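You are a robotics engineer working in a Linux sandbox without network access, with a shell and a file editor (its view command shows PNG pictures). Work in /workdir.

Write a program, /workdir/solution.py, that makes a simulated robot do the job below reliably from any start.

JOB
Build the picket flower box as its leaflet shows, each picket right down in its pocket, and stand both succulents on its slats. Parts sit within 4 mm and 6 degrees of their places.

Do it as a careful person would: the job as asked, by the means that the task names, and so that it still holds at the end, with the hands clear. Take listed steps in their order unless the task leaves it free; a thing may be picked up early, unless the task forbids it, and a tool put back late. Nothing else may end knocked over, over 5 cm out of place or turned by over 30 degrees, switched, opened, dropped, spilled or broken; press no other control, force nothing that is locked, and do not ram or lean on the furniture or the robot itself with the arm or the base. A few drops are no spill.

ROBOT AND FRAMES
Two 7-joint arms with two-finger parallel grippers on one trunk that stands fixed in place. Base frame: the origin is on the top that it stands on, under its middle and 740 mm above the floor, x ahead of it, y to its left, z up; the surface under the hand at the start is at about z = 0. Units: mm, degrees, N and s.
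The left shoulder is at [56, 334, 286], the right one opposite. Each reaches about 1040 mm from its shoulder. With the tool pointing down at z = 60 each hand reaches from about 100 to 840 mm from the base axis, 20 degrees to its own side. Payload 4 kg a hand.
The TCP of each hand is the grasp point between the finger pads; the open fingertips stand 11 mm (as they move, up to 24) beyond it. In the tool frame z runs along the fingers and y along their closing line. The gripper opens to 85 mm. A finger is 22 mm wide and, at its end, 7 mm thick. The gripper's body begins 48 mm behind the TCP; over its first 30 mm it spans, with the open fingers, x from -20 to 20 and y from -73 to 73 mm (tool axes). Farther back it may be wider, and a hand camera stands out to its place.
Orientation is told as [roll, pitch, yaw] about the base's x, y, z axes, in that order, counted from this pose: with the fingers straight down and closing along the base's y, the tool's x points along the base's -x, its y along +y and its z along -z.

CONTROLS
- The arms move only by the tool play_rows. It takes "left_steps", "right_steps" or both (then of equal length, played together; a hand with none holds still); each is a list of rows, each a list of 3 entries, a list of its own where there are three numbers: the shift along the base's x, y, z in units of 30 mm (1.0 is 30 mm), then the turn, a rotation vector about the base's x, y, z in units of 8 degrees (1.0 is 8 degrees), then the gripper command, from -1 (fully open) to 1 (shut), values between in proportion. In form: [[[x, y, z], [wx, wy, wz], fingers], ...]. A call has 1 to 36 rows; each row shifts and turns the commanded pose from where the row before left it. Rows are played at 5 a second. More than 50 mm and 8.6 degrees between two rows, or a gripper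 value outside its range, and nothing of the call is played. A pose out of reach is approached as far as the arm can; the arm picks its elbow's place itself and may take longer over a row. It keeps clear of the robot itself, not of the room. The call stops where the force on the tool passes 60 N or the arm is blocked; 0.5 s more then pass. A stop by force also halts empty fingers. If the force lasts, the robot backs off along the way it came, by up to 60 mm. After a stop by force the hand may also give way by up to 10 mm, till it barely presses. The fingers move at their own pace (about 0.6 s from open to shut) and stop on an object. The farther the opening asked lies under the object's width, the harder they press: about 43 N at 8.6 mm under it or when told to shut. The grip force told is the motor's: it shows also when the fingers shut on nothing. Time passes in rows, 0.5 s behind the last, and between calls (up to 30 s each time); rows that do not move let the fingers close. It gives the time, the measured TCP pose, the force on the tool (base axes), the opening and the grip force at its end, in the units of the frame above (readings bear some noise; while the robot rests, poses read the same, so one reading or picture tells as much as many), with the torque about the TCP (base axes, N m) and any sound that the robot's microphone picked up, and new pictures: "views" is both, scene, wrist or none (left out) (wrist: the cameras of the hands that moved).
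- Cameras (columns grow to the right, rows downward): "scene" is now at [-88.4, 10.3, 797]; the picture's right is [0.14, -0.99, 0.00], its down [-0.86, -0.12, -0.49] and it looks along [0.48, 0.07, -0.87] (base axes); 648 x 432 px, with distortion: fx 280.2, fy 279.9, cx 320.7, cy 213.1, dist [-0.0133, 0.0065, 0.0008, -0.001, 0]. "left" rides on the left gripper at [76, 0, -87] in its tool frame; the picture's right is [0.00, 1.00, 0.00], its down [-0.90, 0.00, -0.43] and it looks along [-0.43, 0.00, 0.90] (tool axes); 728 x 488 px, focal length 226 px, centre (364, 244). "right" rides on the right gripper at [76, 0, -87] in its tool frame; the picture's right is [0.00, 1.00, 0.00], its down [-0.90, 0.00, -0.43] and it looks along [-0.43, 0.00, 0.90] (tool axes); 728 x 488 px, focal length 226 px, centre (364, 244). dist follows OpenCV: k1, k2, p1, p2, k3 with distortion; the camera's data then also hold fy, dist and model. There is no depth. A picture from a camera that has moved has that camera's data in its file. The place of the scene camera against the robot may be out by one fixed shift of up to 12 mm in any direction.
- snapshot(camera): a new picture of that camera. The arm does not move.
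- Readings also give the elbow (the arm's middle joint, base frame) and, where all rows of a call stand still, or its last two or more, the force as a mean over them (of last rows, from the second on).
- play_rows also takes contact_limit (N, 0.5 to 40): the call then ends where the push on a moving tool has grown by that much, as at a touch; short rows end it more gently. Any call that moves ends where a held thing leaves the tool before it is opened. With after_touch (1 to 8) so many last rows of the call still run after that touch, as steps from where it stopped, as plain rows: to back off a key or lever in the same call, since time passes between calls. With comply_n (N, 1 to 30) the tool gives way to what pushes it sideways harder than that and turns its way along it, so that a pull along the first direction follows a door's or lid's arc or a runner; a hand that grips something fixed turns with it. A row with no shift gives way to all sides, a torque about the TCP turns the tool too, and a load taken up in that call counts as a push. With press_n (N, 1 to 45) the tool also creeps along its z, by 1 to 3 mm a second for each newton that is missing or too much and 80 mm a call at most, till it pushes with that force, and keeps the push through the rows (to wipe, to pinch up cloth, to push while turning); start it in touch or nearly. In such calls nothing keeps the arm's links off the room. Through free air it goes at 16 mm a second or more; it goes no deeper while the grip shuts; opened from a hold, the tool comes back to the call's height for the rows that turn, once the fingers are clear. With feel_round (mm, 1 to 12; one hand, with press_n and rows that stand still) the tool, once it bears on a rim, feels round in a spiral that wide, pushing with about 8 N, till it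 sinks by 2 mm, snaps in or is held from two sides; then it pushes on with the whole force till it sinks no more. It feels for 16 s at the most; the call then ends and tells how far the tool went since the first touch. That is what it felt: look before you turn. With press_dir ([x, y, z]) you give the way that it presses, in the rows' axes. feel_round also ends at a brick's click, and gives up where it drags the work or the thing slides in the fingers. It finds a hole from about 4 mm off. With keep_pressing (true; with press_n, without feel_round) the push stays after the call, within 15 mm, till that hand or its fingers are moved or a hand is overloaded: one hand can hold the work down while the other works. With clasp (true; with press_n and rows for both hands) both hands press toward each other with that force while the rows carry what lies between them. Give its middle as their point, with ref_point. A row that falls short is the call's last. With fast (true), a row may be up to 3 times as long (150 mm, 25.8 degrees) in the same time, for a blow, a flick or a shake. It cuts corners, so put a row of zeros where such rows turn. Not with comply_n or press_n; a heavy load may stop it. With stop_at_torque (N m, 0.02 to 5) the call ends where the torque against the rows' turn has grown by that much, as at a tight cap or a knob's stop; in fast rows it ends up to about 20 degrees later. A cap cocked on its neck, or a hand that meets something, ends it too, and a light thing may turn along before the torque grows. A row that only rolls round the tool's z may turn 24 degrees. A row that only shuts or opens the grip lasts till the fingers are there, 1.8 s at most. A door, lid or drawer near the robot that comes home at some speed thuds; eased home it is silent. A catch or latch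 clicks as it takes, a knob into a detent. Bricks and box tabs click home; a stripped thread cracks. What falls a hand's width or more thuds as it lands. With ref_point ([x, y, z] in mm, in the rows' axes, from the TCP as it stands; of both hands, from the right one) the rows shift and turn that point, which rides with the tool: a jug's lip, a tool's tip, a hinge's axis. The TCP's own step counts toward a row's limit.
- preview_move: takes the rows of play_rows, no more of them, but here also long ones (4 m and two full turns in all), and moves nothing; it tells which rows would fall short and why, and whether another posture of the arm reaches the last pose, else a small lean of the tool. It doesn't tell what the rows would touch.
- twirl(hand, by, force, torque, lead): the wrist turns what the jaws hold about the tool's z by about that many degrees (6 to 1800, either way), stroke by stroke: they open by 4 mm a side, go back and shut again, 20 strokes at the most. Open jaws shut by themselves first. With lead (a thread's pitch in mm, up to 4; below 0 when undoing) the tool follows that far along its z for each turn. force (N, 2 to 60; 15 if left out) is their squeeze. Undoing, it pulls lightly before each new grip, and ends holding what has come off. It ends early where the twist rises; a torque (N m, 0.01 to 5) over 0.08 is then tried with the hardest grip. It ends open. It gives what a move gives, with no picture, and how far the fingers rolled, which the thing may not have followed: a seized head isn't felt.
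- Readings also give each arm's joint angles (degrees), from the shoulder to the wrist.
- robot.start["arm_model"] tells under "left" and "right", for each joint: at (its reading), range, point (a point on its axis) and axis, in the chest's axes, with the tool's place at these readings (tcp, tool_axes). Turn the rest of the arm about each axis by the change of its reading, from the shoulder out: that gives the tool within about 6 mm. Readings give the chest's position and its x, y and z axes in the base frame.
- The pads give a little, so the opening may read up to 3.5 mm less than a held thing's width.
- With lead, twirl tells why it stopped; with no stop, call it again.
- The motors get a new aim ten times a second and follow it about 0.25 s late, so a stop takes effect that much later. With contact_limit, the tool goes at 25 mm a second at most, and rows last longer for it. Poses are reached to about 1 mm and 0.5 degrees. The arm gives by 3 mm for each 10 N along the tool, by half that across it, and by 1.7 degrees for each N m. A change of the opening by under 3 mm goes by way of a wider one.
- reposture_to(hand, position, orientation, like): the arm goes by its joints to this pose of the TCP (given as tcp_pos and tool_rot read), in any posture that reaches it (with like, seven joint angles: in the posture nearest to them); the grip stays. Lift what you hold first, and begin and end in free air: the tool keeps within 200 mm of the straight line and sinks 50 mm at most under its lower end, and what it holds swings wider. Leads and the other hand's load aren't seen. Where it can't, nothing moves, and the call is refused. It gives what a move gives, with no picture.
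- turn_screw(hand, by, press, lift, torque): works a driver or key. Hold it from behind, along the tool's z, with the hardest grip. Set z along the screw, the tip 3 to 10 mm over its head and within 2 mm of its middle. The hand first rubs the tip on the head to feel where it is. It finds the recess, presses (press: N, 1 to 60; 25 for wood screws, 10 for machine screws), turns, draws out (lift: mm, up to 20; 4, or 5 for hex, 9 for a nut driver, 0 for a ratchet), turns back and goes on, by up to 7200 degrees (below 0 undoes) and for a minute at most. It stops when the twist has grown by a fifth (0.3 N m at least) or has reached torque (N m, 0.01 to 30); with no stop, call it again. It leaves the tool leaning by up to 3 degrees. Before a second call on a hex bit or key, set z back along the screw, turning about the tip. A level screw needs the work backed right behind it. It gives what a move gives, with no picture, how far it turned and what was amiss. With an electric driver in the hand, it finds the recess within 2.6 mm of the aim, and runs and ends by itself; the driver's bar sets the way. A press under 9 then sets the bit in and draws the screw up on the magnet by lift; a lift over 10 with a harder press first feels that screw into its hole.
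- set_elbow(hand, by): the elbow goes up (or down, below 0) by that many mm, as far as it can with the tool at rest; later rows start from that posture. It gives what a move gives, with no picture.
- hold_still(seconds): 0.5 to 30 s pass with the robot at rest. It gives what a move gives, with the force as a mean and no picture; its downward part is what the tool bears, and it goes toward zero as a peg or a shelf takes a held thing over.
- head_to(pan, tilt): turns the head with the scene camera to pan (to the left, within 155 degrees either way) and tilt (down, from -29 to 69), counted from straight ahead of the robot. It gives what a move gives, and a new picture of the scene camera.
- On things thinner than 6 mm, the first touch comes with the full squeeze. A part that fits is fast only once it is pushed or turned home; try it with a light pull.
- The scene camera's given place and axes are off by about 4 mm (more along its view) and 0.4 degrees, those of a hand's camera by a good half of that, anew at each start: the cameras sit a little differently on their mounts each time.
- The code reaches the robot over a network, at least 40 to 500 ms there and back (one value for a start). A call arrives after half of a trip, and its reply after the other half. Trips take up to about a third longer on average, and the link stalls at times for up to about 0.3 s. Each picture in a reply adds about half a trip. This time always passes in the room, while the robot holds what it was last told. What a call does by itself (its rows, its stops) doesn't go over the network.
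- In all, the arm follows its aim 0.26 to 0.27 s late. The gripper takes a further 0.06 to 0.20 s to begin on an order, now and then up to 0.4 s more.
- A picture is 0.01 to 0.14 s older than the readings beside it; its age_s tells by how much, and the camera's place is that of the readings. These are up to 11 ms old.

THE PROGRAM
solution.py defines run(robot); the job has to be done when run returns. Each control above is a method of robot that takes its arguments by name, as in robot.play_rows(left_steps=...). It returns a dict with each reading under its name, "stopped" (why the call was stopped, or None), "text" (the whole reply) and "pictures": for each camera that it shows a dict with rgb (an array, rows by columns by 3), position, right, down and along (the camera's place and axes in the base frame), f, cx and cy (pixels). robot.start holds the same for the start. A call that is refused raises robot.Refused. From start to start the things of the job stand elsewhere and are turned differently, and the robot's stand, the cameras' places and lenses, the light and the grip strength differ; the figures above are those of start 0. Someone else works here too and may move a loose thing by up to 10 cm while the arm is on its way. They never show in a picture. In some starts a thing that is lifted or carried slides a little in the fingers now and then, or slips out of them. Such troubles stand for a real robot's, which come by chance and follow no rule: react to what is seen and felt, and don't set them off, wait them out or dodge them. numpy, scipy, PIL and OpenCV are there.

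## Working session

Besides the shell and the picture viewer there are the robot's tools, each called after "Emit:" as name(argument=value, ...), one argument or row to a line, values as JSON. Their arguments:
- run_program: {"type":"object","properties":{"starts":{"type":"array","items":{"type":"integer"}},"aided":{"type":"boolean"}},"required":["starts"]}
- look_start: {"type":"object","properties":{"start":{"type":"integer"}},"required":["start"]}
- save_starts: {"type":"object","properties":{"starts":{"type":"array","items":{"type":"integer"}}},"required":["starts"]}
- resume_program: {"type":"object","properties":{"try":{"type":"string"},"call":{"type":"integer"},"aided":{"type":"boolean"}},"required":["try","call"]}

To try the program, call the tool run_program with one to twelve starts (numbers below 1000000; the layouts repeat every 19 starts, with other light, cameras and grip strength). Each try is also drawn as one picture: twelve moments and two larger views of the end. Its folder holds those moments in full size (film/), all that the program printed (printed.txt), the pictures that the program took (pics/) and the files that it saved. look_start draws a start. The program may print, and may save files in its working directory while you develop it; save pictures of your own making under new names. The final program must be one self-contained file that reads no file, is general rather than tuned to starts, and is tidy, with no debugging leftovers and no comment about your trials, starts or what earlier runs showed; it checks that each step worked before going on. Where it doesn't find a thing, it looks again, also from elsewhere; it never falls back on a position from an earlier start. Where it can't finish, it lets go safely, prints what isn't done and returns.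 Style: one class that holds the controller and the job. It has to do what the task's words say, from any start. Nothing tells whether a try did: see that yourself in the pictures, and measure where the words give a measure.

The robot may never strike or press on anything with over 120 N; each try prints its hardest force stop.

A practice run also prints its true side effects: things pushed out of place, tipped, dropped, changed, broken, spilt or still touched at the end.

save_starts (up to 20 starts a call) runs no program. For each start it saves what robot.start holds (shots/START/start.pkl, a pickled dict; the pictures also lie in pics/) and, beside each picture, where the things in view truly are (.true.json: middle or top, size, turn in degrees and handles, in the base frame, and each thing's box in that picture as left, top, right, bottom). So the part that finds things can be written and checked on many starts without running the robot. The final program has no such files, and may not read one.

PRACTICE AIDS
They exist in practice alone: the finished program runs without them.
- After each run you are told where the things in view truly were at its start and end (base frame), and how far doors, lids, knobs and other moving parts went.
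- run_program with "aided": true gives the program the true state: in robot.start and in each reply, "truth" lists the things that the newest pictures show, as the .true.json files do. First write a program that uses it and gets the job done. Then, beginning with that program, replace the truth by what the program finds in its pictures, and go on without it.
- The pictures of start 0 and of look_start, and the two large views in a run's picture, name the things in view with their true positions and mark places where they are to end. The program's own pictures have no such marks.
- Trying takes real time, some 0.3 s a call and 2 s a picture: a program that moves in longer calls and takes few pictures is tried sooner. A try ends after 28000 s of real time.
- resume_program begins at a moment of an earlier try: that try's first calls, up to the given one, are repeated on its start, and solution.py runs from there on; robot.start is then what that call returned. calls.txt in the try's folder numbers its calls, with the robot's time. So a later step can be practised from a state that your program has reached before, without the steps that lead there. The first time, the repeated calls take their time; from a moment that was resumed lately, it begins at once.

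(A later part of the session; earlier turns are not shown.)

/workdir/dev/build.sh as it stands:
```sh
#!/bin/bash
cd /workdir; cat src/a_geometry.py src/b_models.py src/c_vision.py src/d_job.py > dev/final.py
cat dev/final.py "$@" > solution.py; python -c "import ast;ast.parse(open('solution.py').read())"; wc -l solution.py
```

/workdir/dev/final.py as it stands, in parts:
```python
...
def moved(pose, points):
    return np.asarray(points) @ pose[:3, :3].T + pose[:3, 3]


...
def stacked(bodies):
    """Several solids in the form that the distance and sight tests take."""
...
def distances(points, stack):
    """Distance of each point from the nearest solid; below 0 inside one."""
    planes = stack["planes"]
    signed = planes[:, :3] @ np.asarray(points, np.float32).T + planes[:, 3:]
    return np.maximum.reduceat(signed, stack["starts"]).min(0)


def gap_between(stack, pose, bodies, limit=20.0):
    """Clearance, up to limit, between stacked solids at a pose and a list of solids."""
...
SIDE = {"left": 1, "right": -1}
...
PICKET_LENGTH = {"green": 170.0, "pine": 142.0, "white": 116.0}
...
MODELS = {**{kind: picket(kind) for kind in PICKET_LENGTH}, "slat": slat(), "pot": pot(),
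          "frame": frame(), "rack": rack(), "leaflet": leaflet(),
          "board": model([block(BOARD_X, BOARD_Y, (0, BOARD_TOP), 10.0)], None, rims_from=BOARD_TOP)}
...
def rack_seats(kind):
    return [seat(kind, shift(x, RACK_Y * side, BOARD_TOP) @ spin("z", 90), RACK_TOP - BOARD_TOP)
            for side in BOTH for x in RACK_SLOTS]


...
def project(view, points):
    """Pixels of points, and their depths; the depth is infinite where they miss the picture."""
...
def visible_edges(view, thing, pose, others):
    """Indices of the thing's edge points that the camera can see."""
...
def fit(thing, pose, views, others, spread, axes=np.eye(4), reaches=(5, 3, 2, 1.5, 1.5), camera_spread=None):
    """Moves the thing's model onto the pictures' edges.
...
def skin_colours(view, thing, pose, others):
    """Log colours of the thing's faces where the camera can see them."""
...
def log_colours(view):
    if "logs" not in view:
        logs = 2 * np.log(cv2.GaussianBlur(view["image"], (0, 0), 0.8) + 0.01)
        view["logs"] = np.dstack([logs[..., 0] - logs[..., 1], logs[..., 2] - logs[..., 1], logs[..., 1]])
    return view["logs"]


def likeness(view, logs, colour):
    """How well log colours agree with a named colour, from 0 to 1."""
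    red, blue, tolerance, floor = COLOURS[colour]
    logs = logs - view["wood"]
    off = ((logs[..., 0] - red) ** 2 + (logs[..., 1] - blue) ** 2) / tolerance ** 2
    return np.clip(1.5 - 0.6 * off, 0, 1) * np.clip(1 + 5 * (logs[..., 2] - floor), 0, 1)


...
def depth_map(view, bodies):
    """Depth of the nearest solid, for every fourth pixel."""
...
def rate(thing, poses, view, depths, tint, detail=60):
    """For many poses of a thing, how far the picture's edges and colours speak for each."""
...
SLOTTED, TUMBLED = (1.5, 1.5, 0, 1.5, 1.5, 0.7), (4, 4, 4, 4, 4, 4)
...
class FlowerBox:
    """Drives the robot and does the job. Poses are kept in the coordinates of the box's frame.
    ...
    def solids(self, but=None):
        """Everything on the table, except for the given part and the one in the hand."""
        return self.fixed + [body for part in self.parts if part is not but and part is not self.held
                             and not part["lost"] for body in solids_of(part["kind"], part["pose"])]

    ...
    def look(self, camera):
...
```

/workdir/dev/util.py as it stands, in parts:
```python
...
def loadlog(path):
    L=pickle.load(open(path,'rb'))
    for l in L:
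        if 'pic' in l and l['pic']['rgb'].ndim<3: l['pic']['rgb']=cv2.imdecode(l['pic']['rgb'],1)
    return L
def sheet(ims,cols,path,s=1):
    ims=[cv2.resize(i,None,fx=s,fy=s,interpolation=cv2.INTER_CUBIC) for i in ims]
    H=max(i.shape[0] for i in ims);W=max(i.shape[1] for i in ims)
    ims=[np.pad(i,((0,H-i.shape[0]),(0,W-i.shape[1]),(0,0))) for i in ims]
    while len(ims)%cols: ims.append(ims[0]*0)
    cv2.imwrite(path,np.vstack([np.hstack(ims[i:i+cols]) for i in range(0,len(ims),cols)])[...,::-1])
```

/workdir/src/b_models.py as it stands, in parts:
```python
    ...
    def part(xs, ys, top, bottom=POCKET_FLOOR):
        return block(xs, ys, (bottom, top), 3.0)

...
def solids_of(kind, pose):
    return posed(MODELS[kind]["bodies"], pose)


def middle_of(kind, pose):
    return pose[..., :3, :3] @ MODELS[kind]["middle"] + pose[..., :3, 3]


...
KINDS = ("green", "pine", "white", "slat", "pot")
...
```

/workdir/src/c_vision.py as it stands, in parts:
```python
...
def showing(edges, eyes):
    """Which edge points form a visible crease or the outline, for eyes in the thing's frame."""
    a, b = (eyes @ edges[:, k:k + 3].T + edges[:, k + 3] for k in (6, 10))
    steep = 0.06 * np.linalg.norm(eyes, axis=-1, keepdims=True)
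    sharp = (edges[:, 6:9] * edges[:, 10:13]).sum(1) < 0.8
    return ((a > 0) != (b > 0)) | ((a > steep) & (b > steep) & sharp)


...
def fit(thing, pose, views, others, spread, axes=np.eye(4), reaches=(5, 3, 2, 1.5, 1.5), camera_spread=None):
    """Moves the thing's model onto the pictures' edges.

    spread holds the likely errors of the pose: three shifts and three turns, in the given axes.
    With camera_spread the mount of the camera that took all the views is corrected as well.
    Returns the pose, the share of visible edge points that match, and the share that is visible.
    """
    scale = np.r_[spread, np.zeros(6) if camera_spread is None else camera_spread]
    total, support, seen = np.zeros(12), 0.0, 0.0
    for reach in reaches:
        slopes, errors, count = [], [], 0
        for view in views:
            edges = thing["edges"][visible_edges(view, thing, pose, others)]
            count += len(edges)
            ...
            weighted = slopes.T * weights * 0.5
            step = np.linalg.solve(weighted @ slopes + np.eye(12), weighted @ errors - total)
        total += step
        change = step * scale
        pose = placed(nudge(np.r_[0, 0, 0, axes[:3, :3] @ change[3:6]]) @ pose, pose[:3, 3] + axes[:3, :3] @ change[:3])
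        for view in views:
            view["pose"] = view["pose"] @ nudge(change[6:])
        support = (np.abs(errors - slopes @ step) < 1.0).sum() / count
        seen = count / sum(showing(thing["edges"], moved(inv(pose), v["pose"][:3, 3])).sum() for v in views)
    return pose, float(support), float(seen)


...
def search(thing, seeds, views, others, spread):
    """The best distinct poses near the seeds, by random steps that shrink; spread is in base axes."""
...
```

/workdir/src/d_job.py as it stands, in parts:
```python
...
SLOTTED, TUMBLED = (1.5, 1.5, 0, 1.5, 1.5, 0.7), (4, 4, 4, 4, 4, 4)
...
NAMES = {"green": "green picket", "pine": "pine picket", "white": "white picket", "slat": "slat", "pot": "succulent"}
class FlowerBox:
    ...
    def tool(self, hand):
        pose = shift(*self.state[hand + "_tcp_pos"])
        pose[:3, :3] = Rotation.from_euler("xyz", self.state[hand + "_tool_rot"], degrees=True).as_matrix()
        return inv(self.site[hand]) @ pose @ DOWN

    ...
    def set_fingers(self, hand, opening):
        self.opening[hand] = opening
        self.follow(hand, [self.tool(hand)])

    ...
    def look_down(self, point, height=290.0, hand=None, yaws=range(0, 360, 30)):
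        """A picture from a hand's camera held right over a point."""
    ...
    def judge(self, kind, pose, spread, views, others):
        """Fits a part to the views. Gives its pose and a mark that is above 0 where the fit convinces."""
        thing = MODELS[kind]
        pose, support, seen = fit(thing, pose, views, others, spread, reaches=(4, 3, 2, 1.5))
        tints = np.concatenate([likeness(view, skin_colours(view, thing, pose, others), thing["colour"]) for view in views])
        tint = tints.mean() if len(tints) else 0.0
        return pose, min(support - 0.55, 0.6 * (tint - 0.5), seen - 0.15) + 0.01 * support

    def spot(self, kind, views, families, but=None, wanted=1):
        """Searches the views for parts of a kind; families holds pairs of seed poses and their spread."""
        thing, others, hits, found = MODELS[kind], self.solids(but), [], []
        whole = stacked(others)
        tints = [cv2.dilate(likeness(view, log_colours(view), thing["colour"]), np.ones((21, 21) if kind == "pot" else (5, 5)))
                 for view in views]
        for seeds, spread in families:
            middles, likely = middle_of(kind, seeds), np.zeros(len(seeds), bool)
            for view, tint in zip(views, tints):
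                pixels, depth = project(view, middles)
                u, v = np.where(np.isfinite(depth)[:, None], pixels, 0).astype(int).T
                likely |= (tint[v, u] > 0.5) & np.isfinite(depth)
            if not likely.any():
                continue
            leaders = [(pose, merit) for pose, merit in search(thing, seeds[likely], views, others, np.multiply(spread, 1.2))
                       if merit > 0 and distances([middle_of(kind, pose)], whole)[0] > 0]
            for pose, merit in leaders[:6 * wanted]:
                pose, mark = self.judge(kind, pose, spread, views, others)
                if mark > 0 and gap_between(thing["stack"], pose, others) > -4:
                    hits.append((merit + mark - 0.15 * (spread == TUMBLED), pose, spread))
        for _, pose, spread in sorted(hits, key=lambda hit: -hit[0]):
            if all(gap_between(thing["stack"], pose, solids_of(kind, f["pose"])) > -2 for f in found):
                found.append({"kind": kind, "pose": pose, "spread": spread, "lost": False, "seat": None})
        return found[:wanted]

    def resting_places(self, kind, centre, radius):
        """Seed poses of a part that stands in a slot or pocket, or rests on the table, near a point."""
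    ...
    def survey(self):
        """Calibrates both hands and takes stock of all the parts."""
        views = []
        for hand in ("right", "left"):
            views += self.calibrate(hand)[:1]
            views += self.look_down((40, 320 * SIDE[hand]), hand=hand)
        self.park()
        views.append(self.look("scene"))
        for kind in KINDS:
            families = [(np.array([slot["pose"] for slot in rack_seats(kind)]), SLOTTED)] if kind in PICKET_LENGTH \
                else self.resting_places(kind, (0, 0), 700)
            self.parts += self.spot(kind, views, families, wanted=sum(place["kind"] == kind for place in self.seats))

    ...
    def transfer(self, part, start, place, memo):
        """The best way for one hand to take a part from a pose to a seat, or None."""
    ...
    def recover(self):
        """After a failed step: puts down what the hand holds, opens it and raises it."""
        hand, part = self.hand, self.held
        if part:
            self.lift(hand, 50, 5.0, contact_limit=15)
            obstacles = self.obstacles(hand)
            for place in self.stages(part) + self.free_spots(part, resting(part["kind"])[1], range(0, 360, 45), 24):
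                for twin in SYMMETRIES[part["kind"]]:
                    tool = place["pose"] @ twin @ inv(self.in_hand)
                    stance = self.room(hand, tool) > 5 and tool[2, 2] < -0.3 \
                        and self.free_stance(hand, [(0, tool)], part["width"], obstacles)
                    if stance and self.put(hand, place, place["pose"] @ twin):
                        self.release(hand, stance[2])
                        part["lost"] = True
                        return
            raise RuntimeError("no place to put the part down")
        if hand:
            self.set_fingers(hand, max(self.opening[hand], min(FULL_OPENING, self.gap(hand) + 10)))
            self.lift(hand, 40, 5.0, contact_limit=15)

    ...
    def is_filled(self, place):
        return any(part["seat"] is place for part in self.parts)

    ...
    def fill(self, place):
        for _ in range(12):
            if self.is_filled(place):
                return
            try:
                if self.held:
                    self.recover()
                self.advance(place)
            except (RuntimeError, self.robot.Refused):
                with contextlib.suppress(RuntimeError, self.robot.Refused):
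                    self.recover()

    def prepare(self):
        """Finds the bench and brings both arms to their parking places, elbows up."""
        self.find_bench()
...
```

```bash
cd /workdir; grep -v 'judge(' runs/006_start0/trace.txt | cut -c1-260 | awk '!seen[$0]++' | head -120
```

```text
0 find_bench() -> None 
3 reposture(left, [ 73.5 439.9 340.  180.   -0.1   0. ]) -> None q[-41   5  -5  95   0  80  36]
5 reposture(right, [  72.1 -440.1  340.   180.    -0.1    0. ]) -> None q[  4  -4   7 104   0  80   2]
7 survey() -> None  cpu34
  7 calibrate(right) -> [view1, view2, view3] [[265.8 100.5   0.    0.    0.    0.2], [-0.5  0.8  1.1 -0.1  0.  -0. ]]
    7 travel(right, [-30.  -52.  270.  155.9  90.    0. ], 85.00) -> None q[ 46  18 -24  93   8  70 -12]
    10 travel(right, [-15.   0. 190. 180.  -0.   0.]) -> None q[ 60  29  -9  91   5  60 -70]
    13 travel(right, [   0.    10.   190.   127.3 -127.3   -0. ]) -> None q[  73   30   13   89   -8   62 -148]
  16 travel(right, [  40.  -260.   290.   127.3 -127.3   -0. ], 85.00) -> None q[  54    0   20  110    0   70 -124]
  19 calibrate(left) -> [view5, view6, view7] [[264.7  99.3   0.    0.    0.   -0. ], [ 1.   1.4 -7.  -0.2  0.1  0.2]]
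    19 travel(left, [-30.  -52.  270.  155.9  90.    0. ], 85.00) -> None q[  29    9  -34  106    6   67 -124]
      19 travel(right, [  72.7 -440.3  340.   180.    -0.3    0. ], 85.00) -> None q[ 46  -7  43 105   5  80  -4]
      21 reposture(right, [  72.7 -440.3  340.   180.    -0.3    0. ]) -> None q[  2  -4   4 104   0  80   2]
    25 travel(left, [-15.   0. 190. 180.  -0.   0.]) -> None q[ 13  12 -42 121  10  51 -62]
    28 travel(left, [  0.  -10.  190.  127.3 127.3   0. ]) -> None q[  29   11  -24  119    6   50 -147]
  31 travel(left, [  40.   380.   290.   127.3 -127.3   -0. ], 85.00) -> None q[-34  -1  -2 111   0  70 122]
  34 travel(left, [ 75.  440.1 340.  180.    0.1   0. ], 85.00) -> None q[-40   5  -3  95   0  80  37]
  37 spot(green, [view1, view4, view5, view8, view9], [[arr, [1.50, 1.50, 0, 1.50, 1.50, 0.70]]]) -> [<green [ 159.1 -202.5   12.     1.1   -0.2   92.4] S>, <green [ 160.8 -205.1   12.    -0.2    0.1   91.4] S>] 
  37 spot(pine, [view1, view4, view5, view8, view9], [[arr, [1.50, 1.50, 0, 1.50, 1.50, 0.70]]]) -> [<pine [  44.8 -204.4   12.     0.    -0.5   89.2] S>, <pine [ 104.6 -206.3   12.1   -1.2   -0.2   90.4] S>, <pine [ 102.9 -202.2   12.     0.9   -1.1   90.3] S
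  37 spot(white, [view1, view4, view5, view8, view9], [[arr, [1.50, 1.50, 0, 1.50, 1.50, 0.70]]]) -> [<white [ -13.3 -204.2   12.    -0.2   -0.3   89.4] S>, <white [ -13.1 -204.7   12.    -0.5   -0.2   89.7] S>, <white [ -13.5 -206.5   12.    -1.2    0.9   89.
  37 spot(slat, [view1, view4, view5, view8, view9], [[arr, [4, 4, 0, 0, 0, 4]], [arr, [4, 4, 0, 0, 0, 4]]]) -> [<slat [ 14.5 345.1  12.    0.    0.    0.1] L>, <slat [ 14.6 345.1  12.    0.    0.    0.1] L>]  cpu12
  37 spot(pot, [view1, view4, view5, view8, view9], [[arr, [4, 4, 0, 0, 0, 0]], [arr, [4, 4, 0, 0, 0, 4]]]) -> [<pot [ -60.4 -371.2   12.     0.     0.     0. ] R>, <pot [ -60.4 -371.2   12.     0.     0.     0. ] R>]  cpu17
37 fill(seat(slat [23.  0. 66.])) -> None  cpu13
  37 detour(<slat [ 14.5 345.1  12.    0.    0.    0.1] L>, seat(slat [23.  0. 66.])) -> None 
  37 detour(<slat [ 14.6 345.1  12.    0.    0.    0.1] L>, seat(slat [23.  0. 66.])) -> None 
  37 drag(<slat [ 14.5 345.1  12.    0.    0.    0.1] L>, seat(slat [23.  0. 66.])) RAISED the slat can't be reached
  37 recover() -> None 
37 fill(seat(slat [-23.   0.  66.])) -> None  cpu14
  37 detour(<slat [ 14.5 345.1  12.    0.    0.    0.1] L>, seat(slat [-23.   0.  66.])) -> None 
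  37 detour(<slat [ 14.6 345.1  12.    0.    0.    0.1] L>, seat(slat [-23.   0.  66.])) -> None 
  37 drag(<slat [ 14.5 345.1  12.    0.    0.    0.1] L>, seat(slat [-23.   0.  66.])) RAISED the slat can't be reached
37 fill(seat(green [68.8  0.  22. ])) -> None  cpu15
  37 detour(<green [ 159.1 -202.5   12.     1.1   -0.2   92.4] S>, seat(green [68.8  0.  22. ])) -> None 
  37 detour(<green [ 160.8 -205.1   12.    -0.2    0.1   91.4] S>, seat(green [68.8  0.  22. ])) -> None 
  37 drag(<green [ 159.1 -202.5   12.     1.1   -0.2   92.4] S>, seat(green [68.8  0.  22. ])) RAISED the green picket can't be reached
37 fill(seat(green [-68.8   0.   22. ])) -> None  cpu15
  37 detour(<green [ 159.1 -202.5   12.     1.1   -0.2   92.4] S>, seat(green [-68.8   0.   22. ])) -> None 
  37 detour(<green [ 160.8 -205.1   12.    -0.2    0.1   91.4] S>, seat(green [-68.8   0.   22. ])) -> None 
  37 drag(<green [ 159.1 -202.5   12.     1.1   -0.2   92.4] S>, seat(green [-68.8   0.   22. ])) RAISED the green picket can't be reached
37 fill(seat(pine [ 68.8 -58.6  22. ])) -> None 
  37 pick(move(right <pine [  44.8 -204.4   12.     0.    -0.5   89.2] S> cost 40 grip [  -0.   -0.  120.   -0. -180.   -0.] open 30/30 to [ 68.8 -58.6  22.   -0.    0.  -90. ])) -> True gap 12.0
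    37 travel(right, [  43.9 -205.1  195.9 -126.1  127.8    0.1], 30.00) -> None q[  30   12  -14  116    4   52 -137]
    40 confirm(<pine [  44.8 -204.4   12.     0.    -0.5   89.2] S>, [view10]) -> True <pine [  45.5 -204.5   12.    -0.5   -0.5   89.6] S>
  46 put(right, seat(pine [ 68.8 -58.6  22. ]), [ 68.8 -58.6  22.   -0.    0.  -90. ]) -> True 
    46 travel(right, [ 70.3 -58.7 207.9 127.2 127.2  -0.1]) -> None q[ 27  33 -42  90  23  66  16]
    50 track_load(right, view11) -> None [   1.     0.6  120.4   -0.  -179.5   -0. ]
    50 track_frame(right, view11) -> None [265.9  99.9   0.    0.    0.    0.2]
    51 sink(right, [ 68.8 -58.6  22.   -0.    0.  -90. ], 47.00, 3.00, 4) -> 47.09 off [ 1.4 -1.4] F [0.5, 0.3, -0.2] T [-0.03, -0.03, 0.01]
    56 sink(right, [ 68.8 -58.6  22.   -0.    0.  -90. ], 36.00, 1.20, 5) -> 35.69 off [ 0.2 -0.1] F [-1.0, 0.0, -0.7] T [-0.03, 0.07, 0.03]
    57 sink(right, [ 68.8 -58.6  22.   -0.    0.  -90. ], 5, 5.00, 12) -> 6.09 off [0.1 0.2] F [-1.1, -1.5, 1.0] T [-0.14, -0.01, 0.03]
    58 sink(right, [ 68.8 -58.6  22.   -0.    0.  -90. ], -9, 1.20, 4) -> -0.81 off [-1.1  0.2] F [-0.6, -0.1, 0.6] T [0.0, 0.02, 0.03]
        !! 59 play_rows ["stopped in row 9 (right hand): the force on the tool changed by as much as was asked; the commanded pose now lies on the row's line, as far along as t"]
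  59 release(right, 30.00) -> None 
  63 inspect(<pine [ 68.8 -58.6  22.   -0.    0.  -90. ] S>, seat(pine [ 68.8 -58.6  22. ]), [view12]) -> None <pine [ 68.5 -58.6  22.2  -0.   -0.7 -89.9] S seated>
63 fill(seat(pine [-68.8 -58.6  22. ])) -> None  cpu23
  63 detour(<pine [ 104.6 -206.3   12.1   -1.2   -0.2   90.4] S>, seat(pine [-68.8 -58.6  22. ])) -> None 
  63 detour(<pine [ 102.9 -202.2   12.     0.9   -1.1   90.3] S>, seat(pine [-68.8 -58.6  22. ])) -> None 
  63 detour(<pine [ 104.3 -204.1   12.1   -0.3   -0.9   90.8] S>, seat(pine [-68.8 -58.6  22. ])) -> None 
  63 drag(<pine [ 104.6 -206.3   12.1   -1.2   -0.2   90.4] S>, seat(pine [-68.8 -58.6  22. ])) RAISED the pine picket can't be reached
  63 recover() -> None 
  65 detour(<pine [ 104.6 -206.3   12.1   -1.2   -0.2   90.4] S>, seat(pine [-68.8 -58.6  22. ])) -> None 
  65 detour(<pine [ 102.9 -202.2   12.     0.9   -1.1   90.3] S>, seat(pine [-68.8 -58.6  22. ])) -> None 
  65 detour(<pine [ 104.3 -204.1   12.1   -0.3   -0.9   90.8] S>, seat(pine [-68.8 -58.6  22. ])) -> None 
  65 drag(<pine [ 104.6 -206.3   12.1   -1.2   -0.2   90.4] S>, seat(pine [-68.8 -58.6  22. ])) RAISED the pine picket can't be reached
  65 recover() -> None 
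  67 detour(<pine [ 104.6 -206.3   12.1   -1.2   -0.2   90.4] S>, seat(pine [-68.8 -58.6  22. ])) -> None 
  67 detour(<pine [ 102.9 -202.2   12.     0.9   -1.1   90.3] S>, seat(pine [-68.8 -58.6  22. ])) -> None 
  67 detour(<pine [ 104.3 -204.1   12.1   -0.3   -0.9   90.8] S>, seat(pine [-68.8 -58.6  22. ])) -> None 
  67 drag(<pine [ 104.6 -206.3   12.1   -1.2   -0.2   90.4] S>, seat(pine [-68.8 -58.6  22. ])) RAISED the pine picket can't be reached
  67 recover() -> None 
  69 detour(<pine [ 104.6 -206.3   12.1   -1.2   -0.2   90.4] S>, seat(pine [-68.8 -58.6  22. ])) -> None 
  69 detour(<pine [ 102.9 -202.2   12.     0.9   -1.1   90.3] S>, seat(pine [-68.8 -58.6  22. ])) -> None 
  69 detour(<pine [ 104.3 -204.1   12.1   -0.3   -0.9   90.8] S>, seat(pine [-68.8 -58.6  22. ])) -> None 
  69 drag(<pine [ 104.6 -206.3   12.1   -1.2   -0.2   90.4] S>, seat(pine [-68.8 -58.6  22. ])) RAISED the pine picket can't be reached
  69 recover() -> None 
  71 detour(<pine [ 104.6 -206.3   12.1   -1.2   -0.2   90.4] S>, seat(pine [-68.8 -58.6  22. ])) -> None 
  71 detour(<pine [ 102.9 -202.2   12.     0.9   -1.1   90.3] S>, seat(pine [-68.8 -58.6  22. ])) -> None 
  71 detour(<pine [ 104.3 -204.1   12.1   -0.3   -0.9   90.8] S>, seat(pine [-68.8 -58.6  22. ])) -> None 
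  71 drag(<pine [ 104.6 -206.3   12.1   -1.2   -0.2   90.4] S>, seat(pine [-68.8 -58.6  22. ])) RAISED the pine picket can't be reached
  71 recover() -> None 
  73 detour(<pine [ 104.6 -206.3   12.1   -1.2   -0.2   90.4] S>, seat(pine [-68.8 -58.6  22. ])) -> None 
  73 detour(<pine [ 102.9 -202.2   12.     0.9   -1.1   90.3] S>, seat(pine [-68.8 -58.6  22. ])) -> None 
  73 detour(<pine [ 104.3 -204.1   12.1   -0.3   -0.9   90.8] S>, seat(pine [-68.8 -58.6  22. ])) -> None 
  73 drag(<pine [ 104.6 -206.3   12.1   -1.2   -0.2   90.4] S>, seat(pine [-68.8 -58.6  22. ])) RAISED the pine picket can't be reached
  73 recover() -> None 
  75 detour(<pine [ 104.6 -206.3   12.1   -1.2   -0.2   90.4] S>, seat(pine [-68.8 -58.6  22. ])) -> None 
  75 detour(<pine [ 102.9 -202.2   12.     0.9   -1.1   90.3] S>, seat(pine [-68.8 -58.6  22. ])) -> None 
  75 detour(<pine [ 104.3 -204.1   12.1   -0.3   -0.9   90.8] S>, seat(pine [-68.8 -58.6  22. ])) -> None 
  75 drag(<pine [ 104.6 -206.3   12.1   -1.2   -0.2   90.4] S>, seat(pine [-68.8 -58.6  22. ])) RAISED the pine picket can't be reached
  75 recover() -> None 
        !! 77 play_rows ['right hand out of reach, approached as far as the arm can: row 9 (row 9: joint 6 at its end (1 is at the shoulder); short by 4.0 mm and 0.0 degrees)']
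  77 detour(<pine [ 104.6 -206.3   12.1   -1.2   -0.2   90.4] S>, seat(pine [-68.8 -58.6  22. ])) -> None 
  77 detour(<pine [ 102.9 -202.2   12.     0.9   -1.1   90.3] S>, seat(pine [-68.8 -58.6  22. ])) -> None 
  77 detour(<pine [ 104.3 -204.1   12.1   -0.3   -0.9   90.8] S>, seat(pine [-68.8 -58.6  22. ])) -> None 
  77 drag(<pine [ 104.6 -206.3   12.1   -1.2   -0.2   90.4] S>, seat(pine [-68.8 -58.6  22. ])) RAISED the pine picket can't be reached
  77 recover() RAISED the arm fell short of its aim
        !! 79 play_rows ['right hand out of reach, approached as far as the arm can: row 2 (row 2: joint 6 at its end (1 is at the shoulder); short by 4.0 mm and 0.0 degrees)']
  79 detour(<pine [ 104.6 -206.3   12.1   -1.2   -0.2   90.4] S>, seat(pine [-68.8 -58.6  22. ])) -> None 
  79 detour(<pine [ 102.9 -202.2   12.     0.9   -1.1   90.3] S>, seat(pine [-68.8 -58.6  22. ])) -> None 
  79 detour(<pine [ 104.3 -204.1   12.1   -0.3   -0.9   90.8] S>, seat(pine [-68.8 -58.6  22. ])) -> None 
  79 drag(<pine [ 104.6 -206.3   12.1   -1.2   -0.2   90.4] S>, seat(pine [-68.8 -58.6  22. ])) RAISED the pine picket can't be reached
  79 recover() RAISED the arm fell short of its aim
        !! 81 play_rows ['right hand out of reach, approached as far as the arm can: row 2 (row 2: joint 6 at its end (1 is at the shoulder); short by 4.0 mm and 0.0 degrees)']
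  81 detour(<pine [ 104.6 -206.3   12.1   -1.2   -0.2   90.4] S>, seat(pine [-68.8 -58.6  22. ])) -> None 
  81 detour(<pine [ 102.9 -202.2   12.     0.9   -1.1   90.3] S>, seat(pine [-68.8 -58.6  22. ])) -> None 
  81 detour(<pine [ 104.3 -204.1   12.1   -0.3   -0.9   90.8] S>, seat(pine [-68.8 -58.6  22. ])) -> None 
  81 drag(<pine [ 104.6 -206.3   12.1   -1.2   -0.2   90.4] S>, seat(pine [-68.8 -58.6  22. ])) RAISED the pine picket can't be reached
  81 recover() RAISED the arm fell short of its aim
        !! 83 play_rows ['right hand out of reach, approached as far as the arm can: row 3 (row 3: joint 6 at its end (1 is at the shoulder); short by 6.0 mm and 0.0 degrees)']
  83 detour(<pine [ 104.6 -206.3   12.1   -1.2   -0.2   90.4] S>, seat(pine [-68.8 -58.6  22. ])) -> None 
  83 detour(<pine [ 102.9 -202.2   12.     0.9   -1.1   90.3] S>, seat(pine [-68.8 -58.6  22. ])) -> None 
  83 detour(<pine [ 104.3 -204.1   12.1   -0.3   -0.9   90.8] S>, seat(pine [-68.8 -58.6  22. ])) -> None 
  83 drag(<pine [ 104.6 -206.3   12.1   -1.2   -0.2   90.4] S>, seat(pine [-68.8 -58.6  22. ])) RAISED the pine picket can't be reached
  83 recover() RAISED the arm fell short of its aim
        !! 85 play_rows ['right hand out of reach, approached as far as the arm can: row 4 (row 4: joint 6 at its end (1 is at the shoulder); short by 6.0 mm and 1.0 degrees)']
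  85 detour(<pine [ 104.6 -206.3   12.1   -1.2   -0.2   90.4] S>, seat(pine [-68.8 -58.6  22. ])) -> None 
  85 detour(<pine [ 102.9 -202.2   12.     0.9   -1.1   90.3] S>, seat(pine [-68.8 -58.6  22. ])) -> None 
  85 detour(<pine [ 104.3 -204.1   12.1   -0.3   -0.9   90.8] S>, seat(pine [-68.8 -58.6  22. ])) -> None 
  85 drag(<pine [ 104.6 -206.3   12.1   -1.2   -0.2   90.4] S>, seat(pine [-68.8 -58.6  22. ])) RAISED the pine picket can't be reached
  85 recover() RAISED the arm fell short of its aim
```

View /workdir/runs/006_start0/film.png

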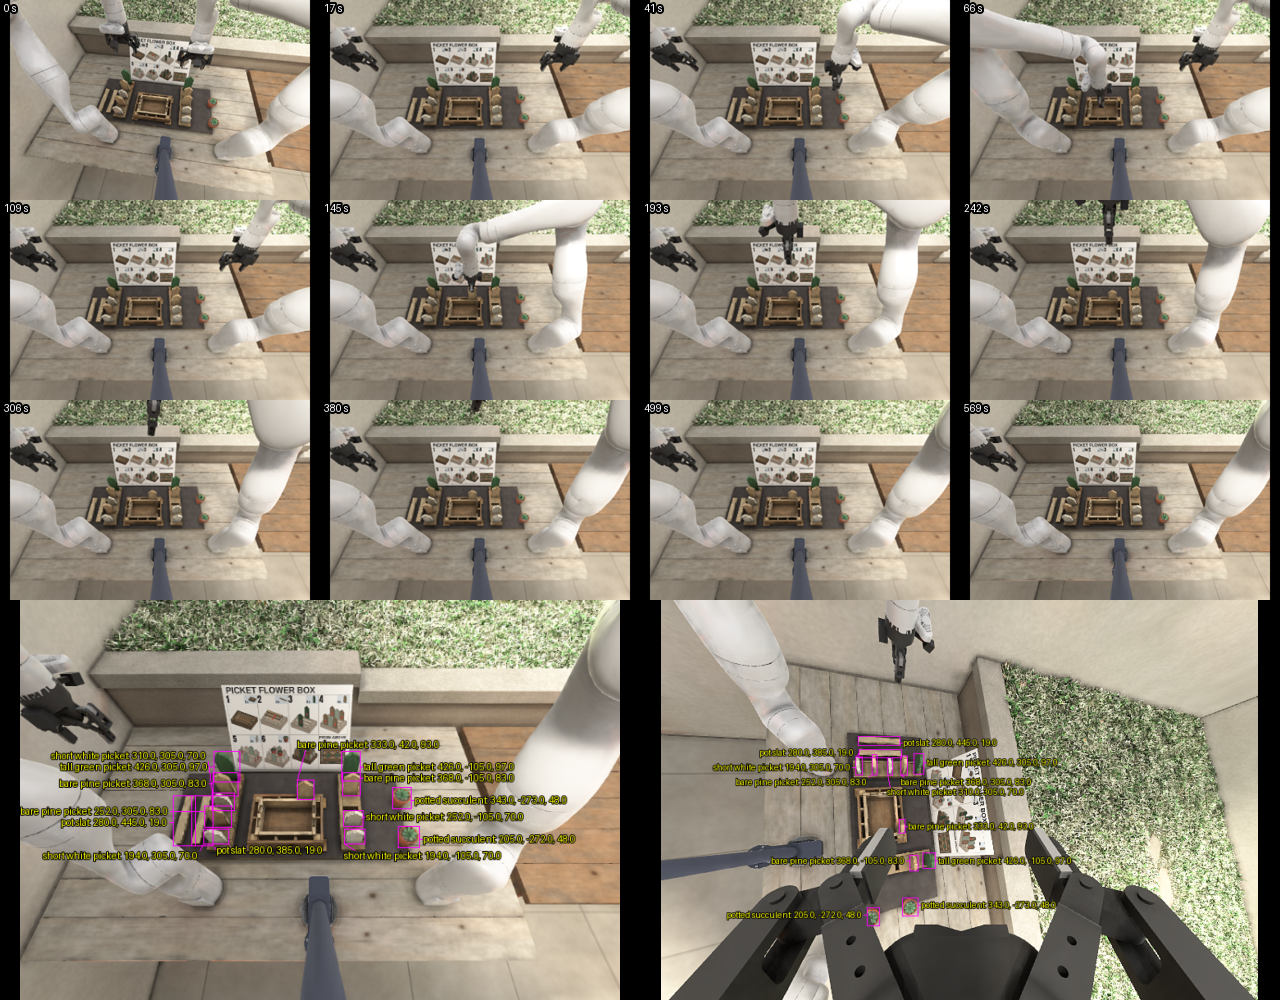

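```bash
cd /workdir; cat > dev/off.py <<'EOF'
# offline: rebuild a job from a log entry
import sys,os,time,json,pickle,copy
sys.path[:0]=['/workdir/dev']
from util import load,loadlog,sheet
for f in ('a_geometry','b_models','c_vision','d_job'): exec(compile(open(f'/workdir/src/{f}.py').read(),f,'exec'))
np.set_printoptions(suppress=True,precision=1,linewidth=200)
def six(p): return np.r_[p[:3,3],Rotation.from_matrix(p[:3,:3]).as_rotvec(degrees=True)].round(1)
class FakeRobot:
    class Refused(Exception): pass
    def __init__(s,l): s.l=l; s.start=l['st']
    def snapshot(s,camera): return {'pictures':{camera:s.l['pic']}}
def jobof(l):
    j=FlowerBox(FakeRobot(l)); j.__dict__.update(copy.deepcopy(l['job'])); j.fixed=j.fixed+list(l['extra']); return j
def viewat(l,ref=None):
    j=jobof(l)
    if ref is not None: j.site,j.mount,j.wood=ref.site,ref.mount,ref.wood
    return j.look(l['cam'])
def draw(v,items,s=2,others=(),col=(0,255,255)):
    im=cv2.resize((v['image']**1.3*255).astype(np.uint8),None,fx=s,fy=s,interpolation=cv2.INTER_CUBIC)
    for kind,pose in items:
        t=MODELS[kind]
        for u in project(v,moved(pose,t['edges'][visible_edges(v,t,pose,others),:3]))[0]:
            cv2.circle(im,(int(((u[0]+.5)*s-.5)*16),int(((u[1]+.5)*s-.5)*16)),10,col,-1,cv2.LINE_AA,4)
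    return im
KIND={'tall green picket':'green','bare pine picket':'pine','short white picket':'white','pot slat':'slat','potted succulent':'pot'}
def trueparts(l):
    site=l['job']['site']['left']
    return [(KIND[t['name']],np.array(t['centre'])-site[:3,3],t['yaw'],t['size']) for t in l['truth'] or [] if t['name'] in KIND]
EOF
python - <<'EOF'
exec(open('/workdir/dev/off.py').read())
L=loadlog('/workdir/runs/006_start0/log.pkl')
print([(i,l['cam'],l['call']) for i,l in enumerate(L)])
j=jobof(L[9]); V=[viewat(L[i],j) for i in (1,4,5,8,9)]
for kind in PICKET_LENGTH:
    print(kind)
    for s in rack_seats(kind):
        thing=MODELS[kind];others=j.solids()
        pose,sup,seen=fit(thing,s['pose'],V,others,SLOTTED,reaches=(4,3,2,1.5))
        t=np.concatenate([likeness(v,skin_colours(v,thing,pose,others),thing['colour']) for v in V])
        maps=[(v,depth_map(v,others),likeness(v,log_colours(v),thing['colour'])) for v in V]
        print(six(pose),'sup %.2f seen %.2f tint %.2f'%(sup,seen,t.mean()),'merit %.2f'%np.mean([rate(thing,pose[None],*m,200)[0] for m in maps]))
sheet([draw(v,[],1) for v in V],3,'/workdir/pics/a.png')
EOF
```

```text
[(0, 'scene', 7), (1, 'right', 10), (2, 'right', 13), (3, 'right', 16), (4, 'right', 19), (5, 'left', 25), (6, 'left', 28), (7, 'left', 31), (8, 'left', 34), (9, 'scene', 37), (10, 'right', 40), (11, 'right', 50), (12, 'right', 63), (13, 'scene', 280)]
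green
[ -72.4 -205.1   12.     0.6    0.7   90. ] sup 0.58 seen 0.44 tint 0.00 merit -0.31
[ -14.4 -205.5   12.     1.     0.9   90.2] sup 0.67 seen 0.40 tint 0.00 merit -0.24
[  44.9 -204.8   12.    -0.1   -0.5   89.4] sup 0.71 seen 0.35 tint 0.00 merit -0.24
[ 103.9 -203.6   12.    -1.1   -0.5   90.3] sup 0.60 seen 0.48 tint 0.00 merit -0.29
[ 160.8 -205.1   12.    -0.2    0.1   91.4] sup 0.79 seen 0.45 tint 0.94 merit 0.37
[-70.1 204.5  12.   -0.8   0.2  89.4] sup 0.72 seen 0.33 tint 0.00 merit -0.19
[-12.3 205.2  12.   -0.1   1.1  89.9] sup 0.79 seen 0.31 tint 0.00 merit -0.17
[ 44.7 204.3  12.   -0.3  -0.   89.9] sup 0.67 seen 0.25 tint 0.00 merit -0.11
[102.5 204.   12.    0.4   0.   90.1] sup 0.80 seen 0.15 tint 0.00 merit -0.07
[160.8 204.3  12.   -0.2  -0.2  90.4] sup 0.76 seen 0.10 tint 1.00 merit 0.08
pine
[ -72.1 -204.5   12.     0.9    0.1   89.8] sup 0.60 seen 0.46 tint 0.02 merit -0.29
[ -14.3 -205.7   12.     0.     1.5   90.2] sup 0.71 seen 0.43 tint 0.01 merit -0.21
[  44.9 -204.4   12.     0.1   -0.6   89.1] sup 0.82 seen 0.36 tint 0.97 merit 0.33
[ 102.9 -202.2   12.     0.9   -1.1   90.3] sup 0.82 seen 0.46 tint 0.73 merit 0.24
[ 161.3 -205.7   12.    -0.8    0.1   91.4] sup 0.65 seen 0.44 tint 0.00 merit -0.30
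[-69.6 204.7  12.   -1.   -0.6  89.8] sup 0.77 seen 0.34 tint 0.04 merit -0.18
[-12.4 204.7  12.   -0.2  -0.4  89.5] sup 0.93 seen 0.30 tint 0.66 merit 0.10
[ 44.8 204.6  12.    0.3  -0.7  89.9] sup 0.84 seen 0.25 tint 0.10 merit -0.07
[102.5 203.9  12.    0.    0.1  90.1] sup 0.92 seen 0.15 tint 0.91 merit 0.08
[161.2 204.3  12.    0.4  -0.2  90.4] sup 0.80 seen 0.10 tint 0.00 merit -0.09
white
[ -71.6 -204.4   12.     0.5   -0.6   89.9] sup 0.87 seen 0.44 tint 0.84 merit 0.30
[ -13.1 -205.    12.    -0.4   -0.1   89.9] sup 0.82 seen 0.42 tint 0.92 merit 0.41
[  44.1 -204.3   12.     0.1    0.9   88.6] sup 0.69 seen 0.38 tint 0.00 merit -0.27
[ 101.6 -204.    12.    -0.1    2.    90.3] sup 0.66 seen 0.45 tint 0.00 merit -0.31
[ 160.7 -205.3   12.     0.3    0.3   91.1] sup 0.54 seen 0.43 tint 0.00 merit -0.33
[-70.  204.6  12.   -0.8  -0.2  89.7] sup 0.94 seen 0.34 tint 0.91 merit 0.27
[-12.5 204.9  12.    0.    0.2  89.9] sup 0.72 seen 0.30 tint 0.00 merit -0.16
[ 44.9 204.2  12.   -0.7   0.4  90.2] sup 0.93 seen 0.25 tint 0.78 merit 0.16
[102.4 204.   12.    0.2   0.2  90.1] sup 0.78 seen 0.15 tint 0.00 merit -0.07
[161.2 203.7  12.    0.6   0.8  90.3] sup 0.73 seen 0.11 tint 0.00 merit -0.09
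```

View /workdir/pics/a.png

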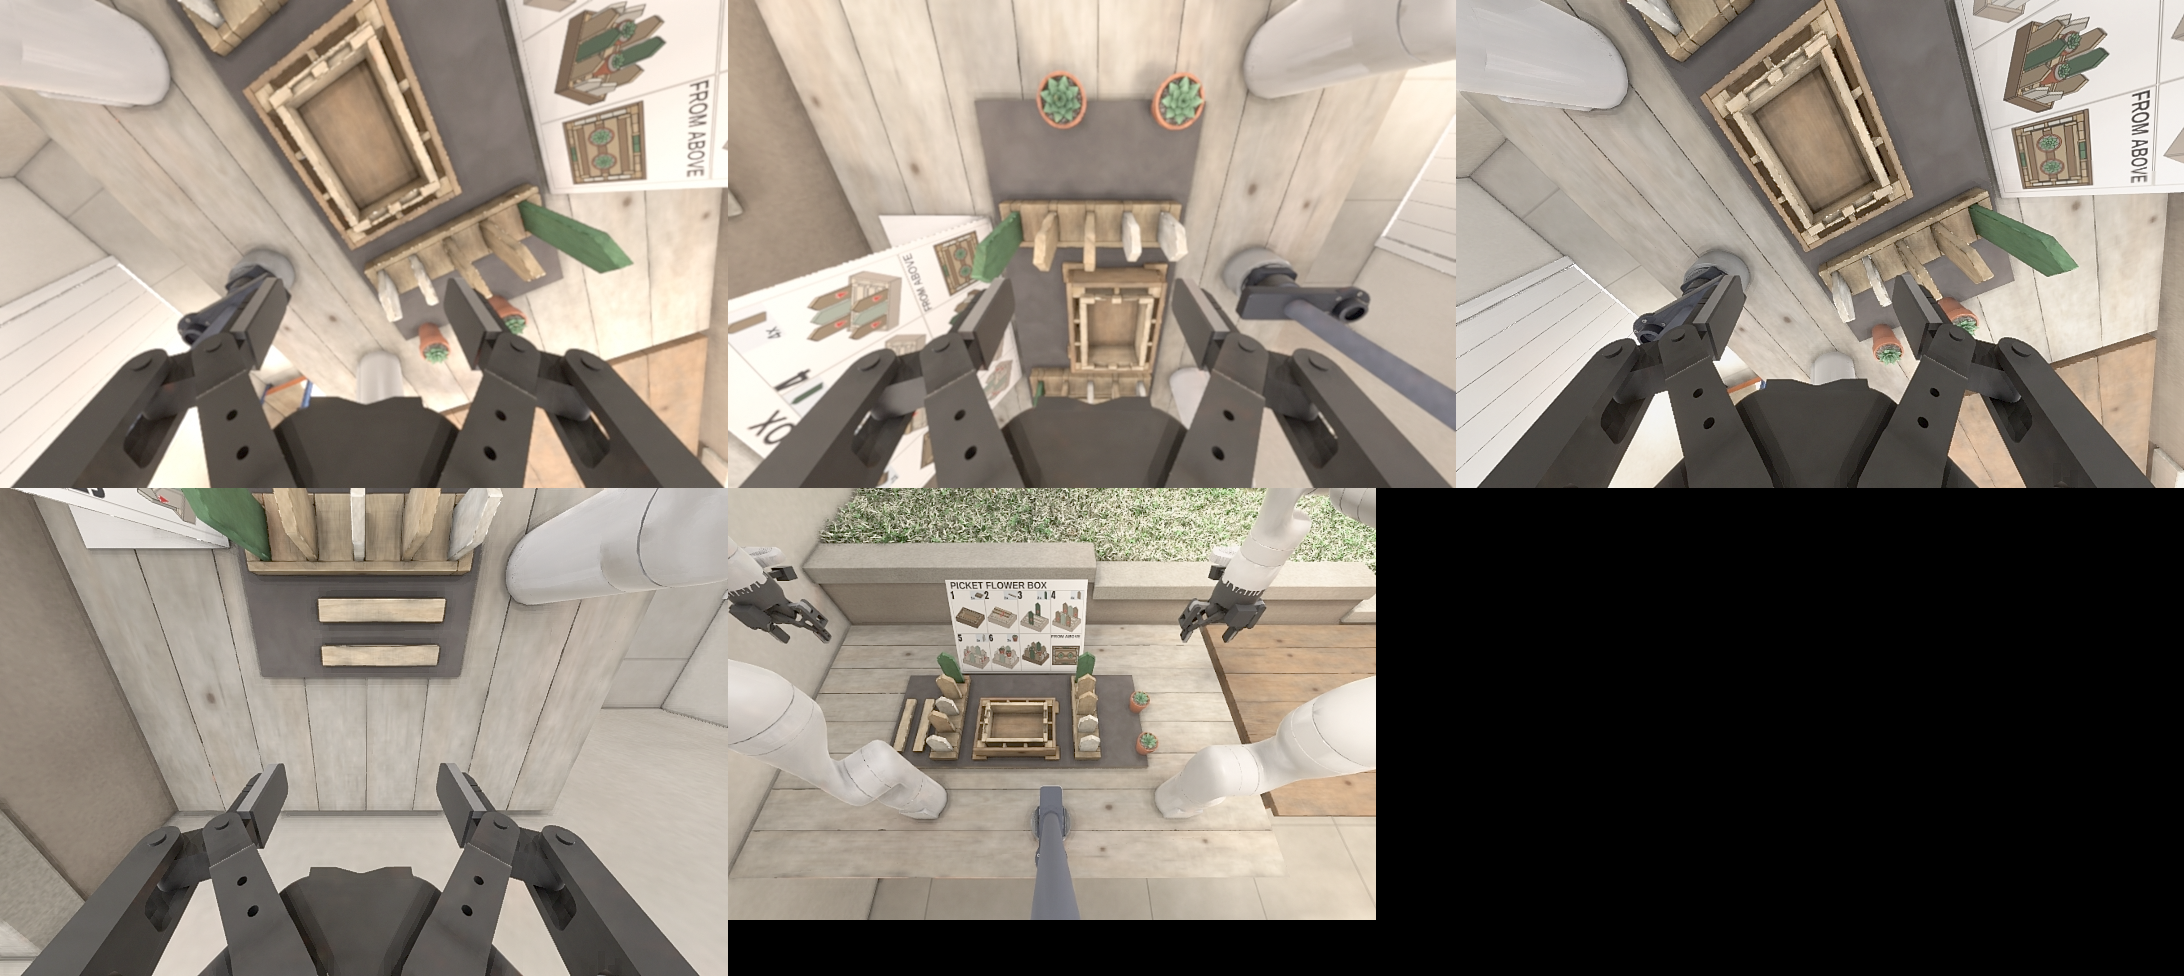

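```bash
cd /workdir; cat > dev/ed.py <<'EOF'
def rep(path,*pairs):
    s=open('/workdir/src/'+path).read()
    for a,b in zip(pairs[::2],pairs[1::2]):
        assert s.count(a)==1,(s.count(a),a)
        s=s.replace(a,b)
    open('/workdir/src/'+path,'w').write(s)
EOF
python - <<'EOF'
exec(open('/workdir/dev/ed.py').read())
rep('b_models.py','''def middle_of(kind, pose):''','''def overlaps(kind, pose, stack):
    """Whether a part at a pose would stand several millimetres deep in the stacked solids."""
    skin = MODELS[kind]["skin"][:300]
    return distances(moved(pose, skin[:, :3] - 3 * skin[:, 3:6]), stack).min() < -1.5


def middle_of(kind, pose):''')
rep('c_vision.py','''        seen = count / sum(showing(''','''        seen = count / max(showing(''',
'''Returns the pose, the share of visible edge points that match, and the share that is visible.''',
'''Returns the pose, the share of visible edge points that match, and how many full views they make.''')
rep('d_job.py','''            leaders = [(pose, merit) for pose, merit in search(thing, seeds[likely], views, others, np.multiply(spread, 1.2))
                       if merit > 0 and distances([middle_of(kind, pose)], whole)[0] > 0]
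            for pose, merit in leaders[:6 * wanted]:
                pose, mark = self.judge(kind, pose, spread, views, others)
                if mark > 0 and gap_between(thing["stack"], pose, others) > -4:
                    hits.append((merit + mark - 0.15 * (spread == TUMBLED), pose, spread))
        for _, pose, spread in sorted(hits, key=lambda hit: -hit[0]):
            if all(gap_between(thing["stack"], pose, solids_of(kind, f["pose"])) > -2 for f in found):
''','''            leaders = search(thing, seeds[likely], views, others, np.multiply(spread, 0 if spread == SLOTTED else 1.2))
            leaders = [(pose, merit) for pose, merit in leaders if distances([middle_of(kind, pose)], whole)[0] > 0]
            for seed, merit in leaders[:6 * wanted]:
                pose, mark = self.judge(kind, seed, spread, views, others)
                if merit > 0 and mark > 0 and not overlaps(kind, pose, whole):
                    hits.append((merit + mark - 0.15 * (spread == TUMBLED), seed if spread == SLOTTED else pose, spread))
        for _, pose, spread in sorted(hits, key=lambda hit: -hit[0]):
            if not any(overlaps(kind, pose, stacked(solids_of(kind, part["pose"]))) for part in found):
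''',
'''self.look_down((40, 320 * SIDE[hand]), hand=hand)''','''self.look_down((40, 320 * SIDE[hand]), hand=hand, yaws=[-90 * SIDE[hand]])''',
'''        if hand:
            self.set_fingers(hand, max(''','''        if hand and self.tool(hand)[2, 3] < 220:
            self.set_fingers(hand, max(''',
'''            except (RuntimeError, self.robot.Refused):
                with contextlib.suppress(RuntimeError, self.robot.Refused):
                    self.recover()
''','''            except (RuntimeError, self.robot.Refused):
                with contextlib.suppress(RuntimeError, self.robot.Refused):
                    self.recover()
        if not self.is_filled(place):
            raise RuntimeError("a " + NAMES[place["kind"]] + " could not be put in its place")
''')
EOF
dev/build.sh dev/tail.py
python - <<'EOF'
exec(open('/workdir/dev/off.py').read())
L=loadlog('/workdir/runs/006_start0/log.pkl')
j=jobof(L[9]); V=[viewat(L[i],j) for i in (1,4,5,8,9)]
for kind in KINDS:
    t=time.time()
    families = [(np.array([slot["pose"] for slot in rack_seats(kind)]), SLOTTED)] if kind in PICKET_LENGTH else j.resting_places(kind, (0, 0), 700)
    f=j.spot(kind, V, families, wanted=sum(place["kind"] == kind for place in j.seats)); j.parts+=f
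    print(kind,[six(p['pose']) for p in f],round(time.time()-t,1))
for place in j.seats:
    t=time.time()
    loose=[p for p in j.parts if p['kind']==place['kind'] and not p['seat']]
    mv=[j.transfer(p,p['pose'],place,{}) for p in loose]
    m=min(filter(None,mv),key=lambda m:m['cost']);m['part'].update(pose=m['target'],seat=place)
    print(place['kind'],place['pose'][:2,3],[x and round(x['cost']) for x in mv],m['hand'],six(m['grip']),m['opening'],m['release'],round(time.time()-t,1))
EOF
```

```text
1525 solution.py
green [array([ 161., -205.,   12.,    0.,    0.,   90.]), array([161., 205.,  12.,   0.,   0.,  90.])] 0.7
pine [array([  45., -205.,   12.,    0.,    0.,   90.]), array([ 103., -205.,   12.,    0.,    0.,   90.]), array([103., 205.,  12.,   0.,   0.,  90.]), array([-13., 205.,  12.,   0.,   0.,  90.])] 0.5
white [array([ -13., -205.,   12.,    0.,    0.,   90.]), array([-71., 205.,  12.,   0.,   0.,  90.]), array([ -71., -205.,   12.,    0.,    0.,   90.]), array([ 45., 205.,  12.,   0.,   0.,  90.])] 0.6
slat [array([ 14.6, 345.1,  12. ,   0. ,   0. ,   0.1]), array([ 18.9, 295.1,  26. ,  90. ,  -2. ,  -2. ])] 12.5
pot [array([ -60.3, -371.3,   12. ,    0. ,    0. ,    0. ]), array([  77.1, -371.9,   12. ,    0. ,    0. ,    0. ])] 16.9
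slat [23.  0.] [110, None] left [  3.7   0.   28.1 179.   -0.  -18.8] 46.0 37.0 0.9Traceback (most recent call last):
  File "<stdin>", line 13, in <module>
ValueError: min() iterable argument is empty
```

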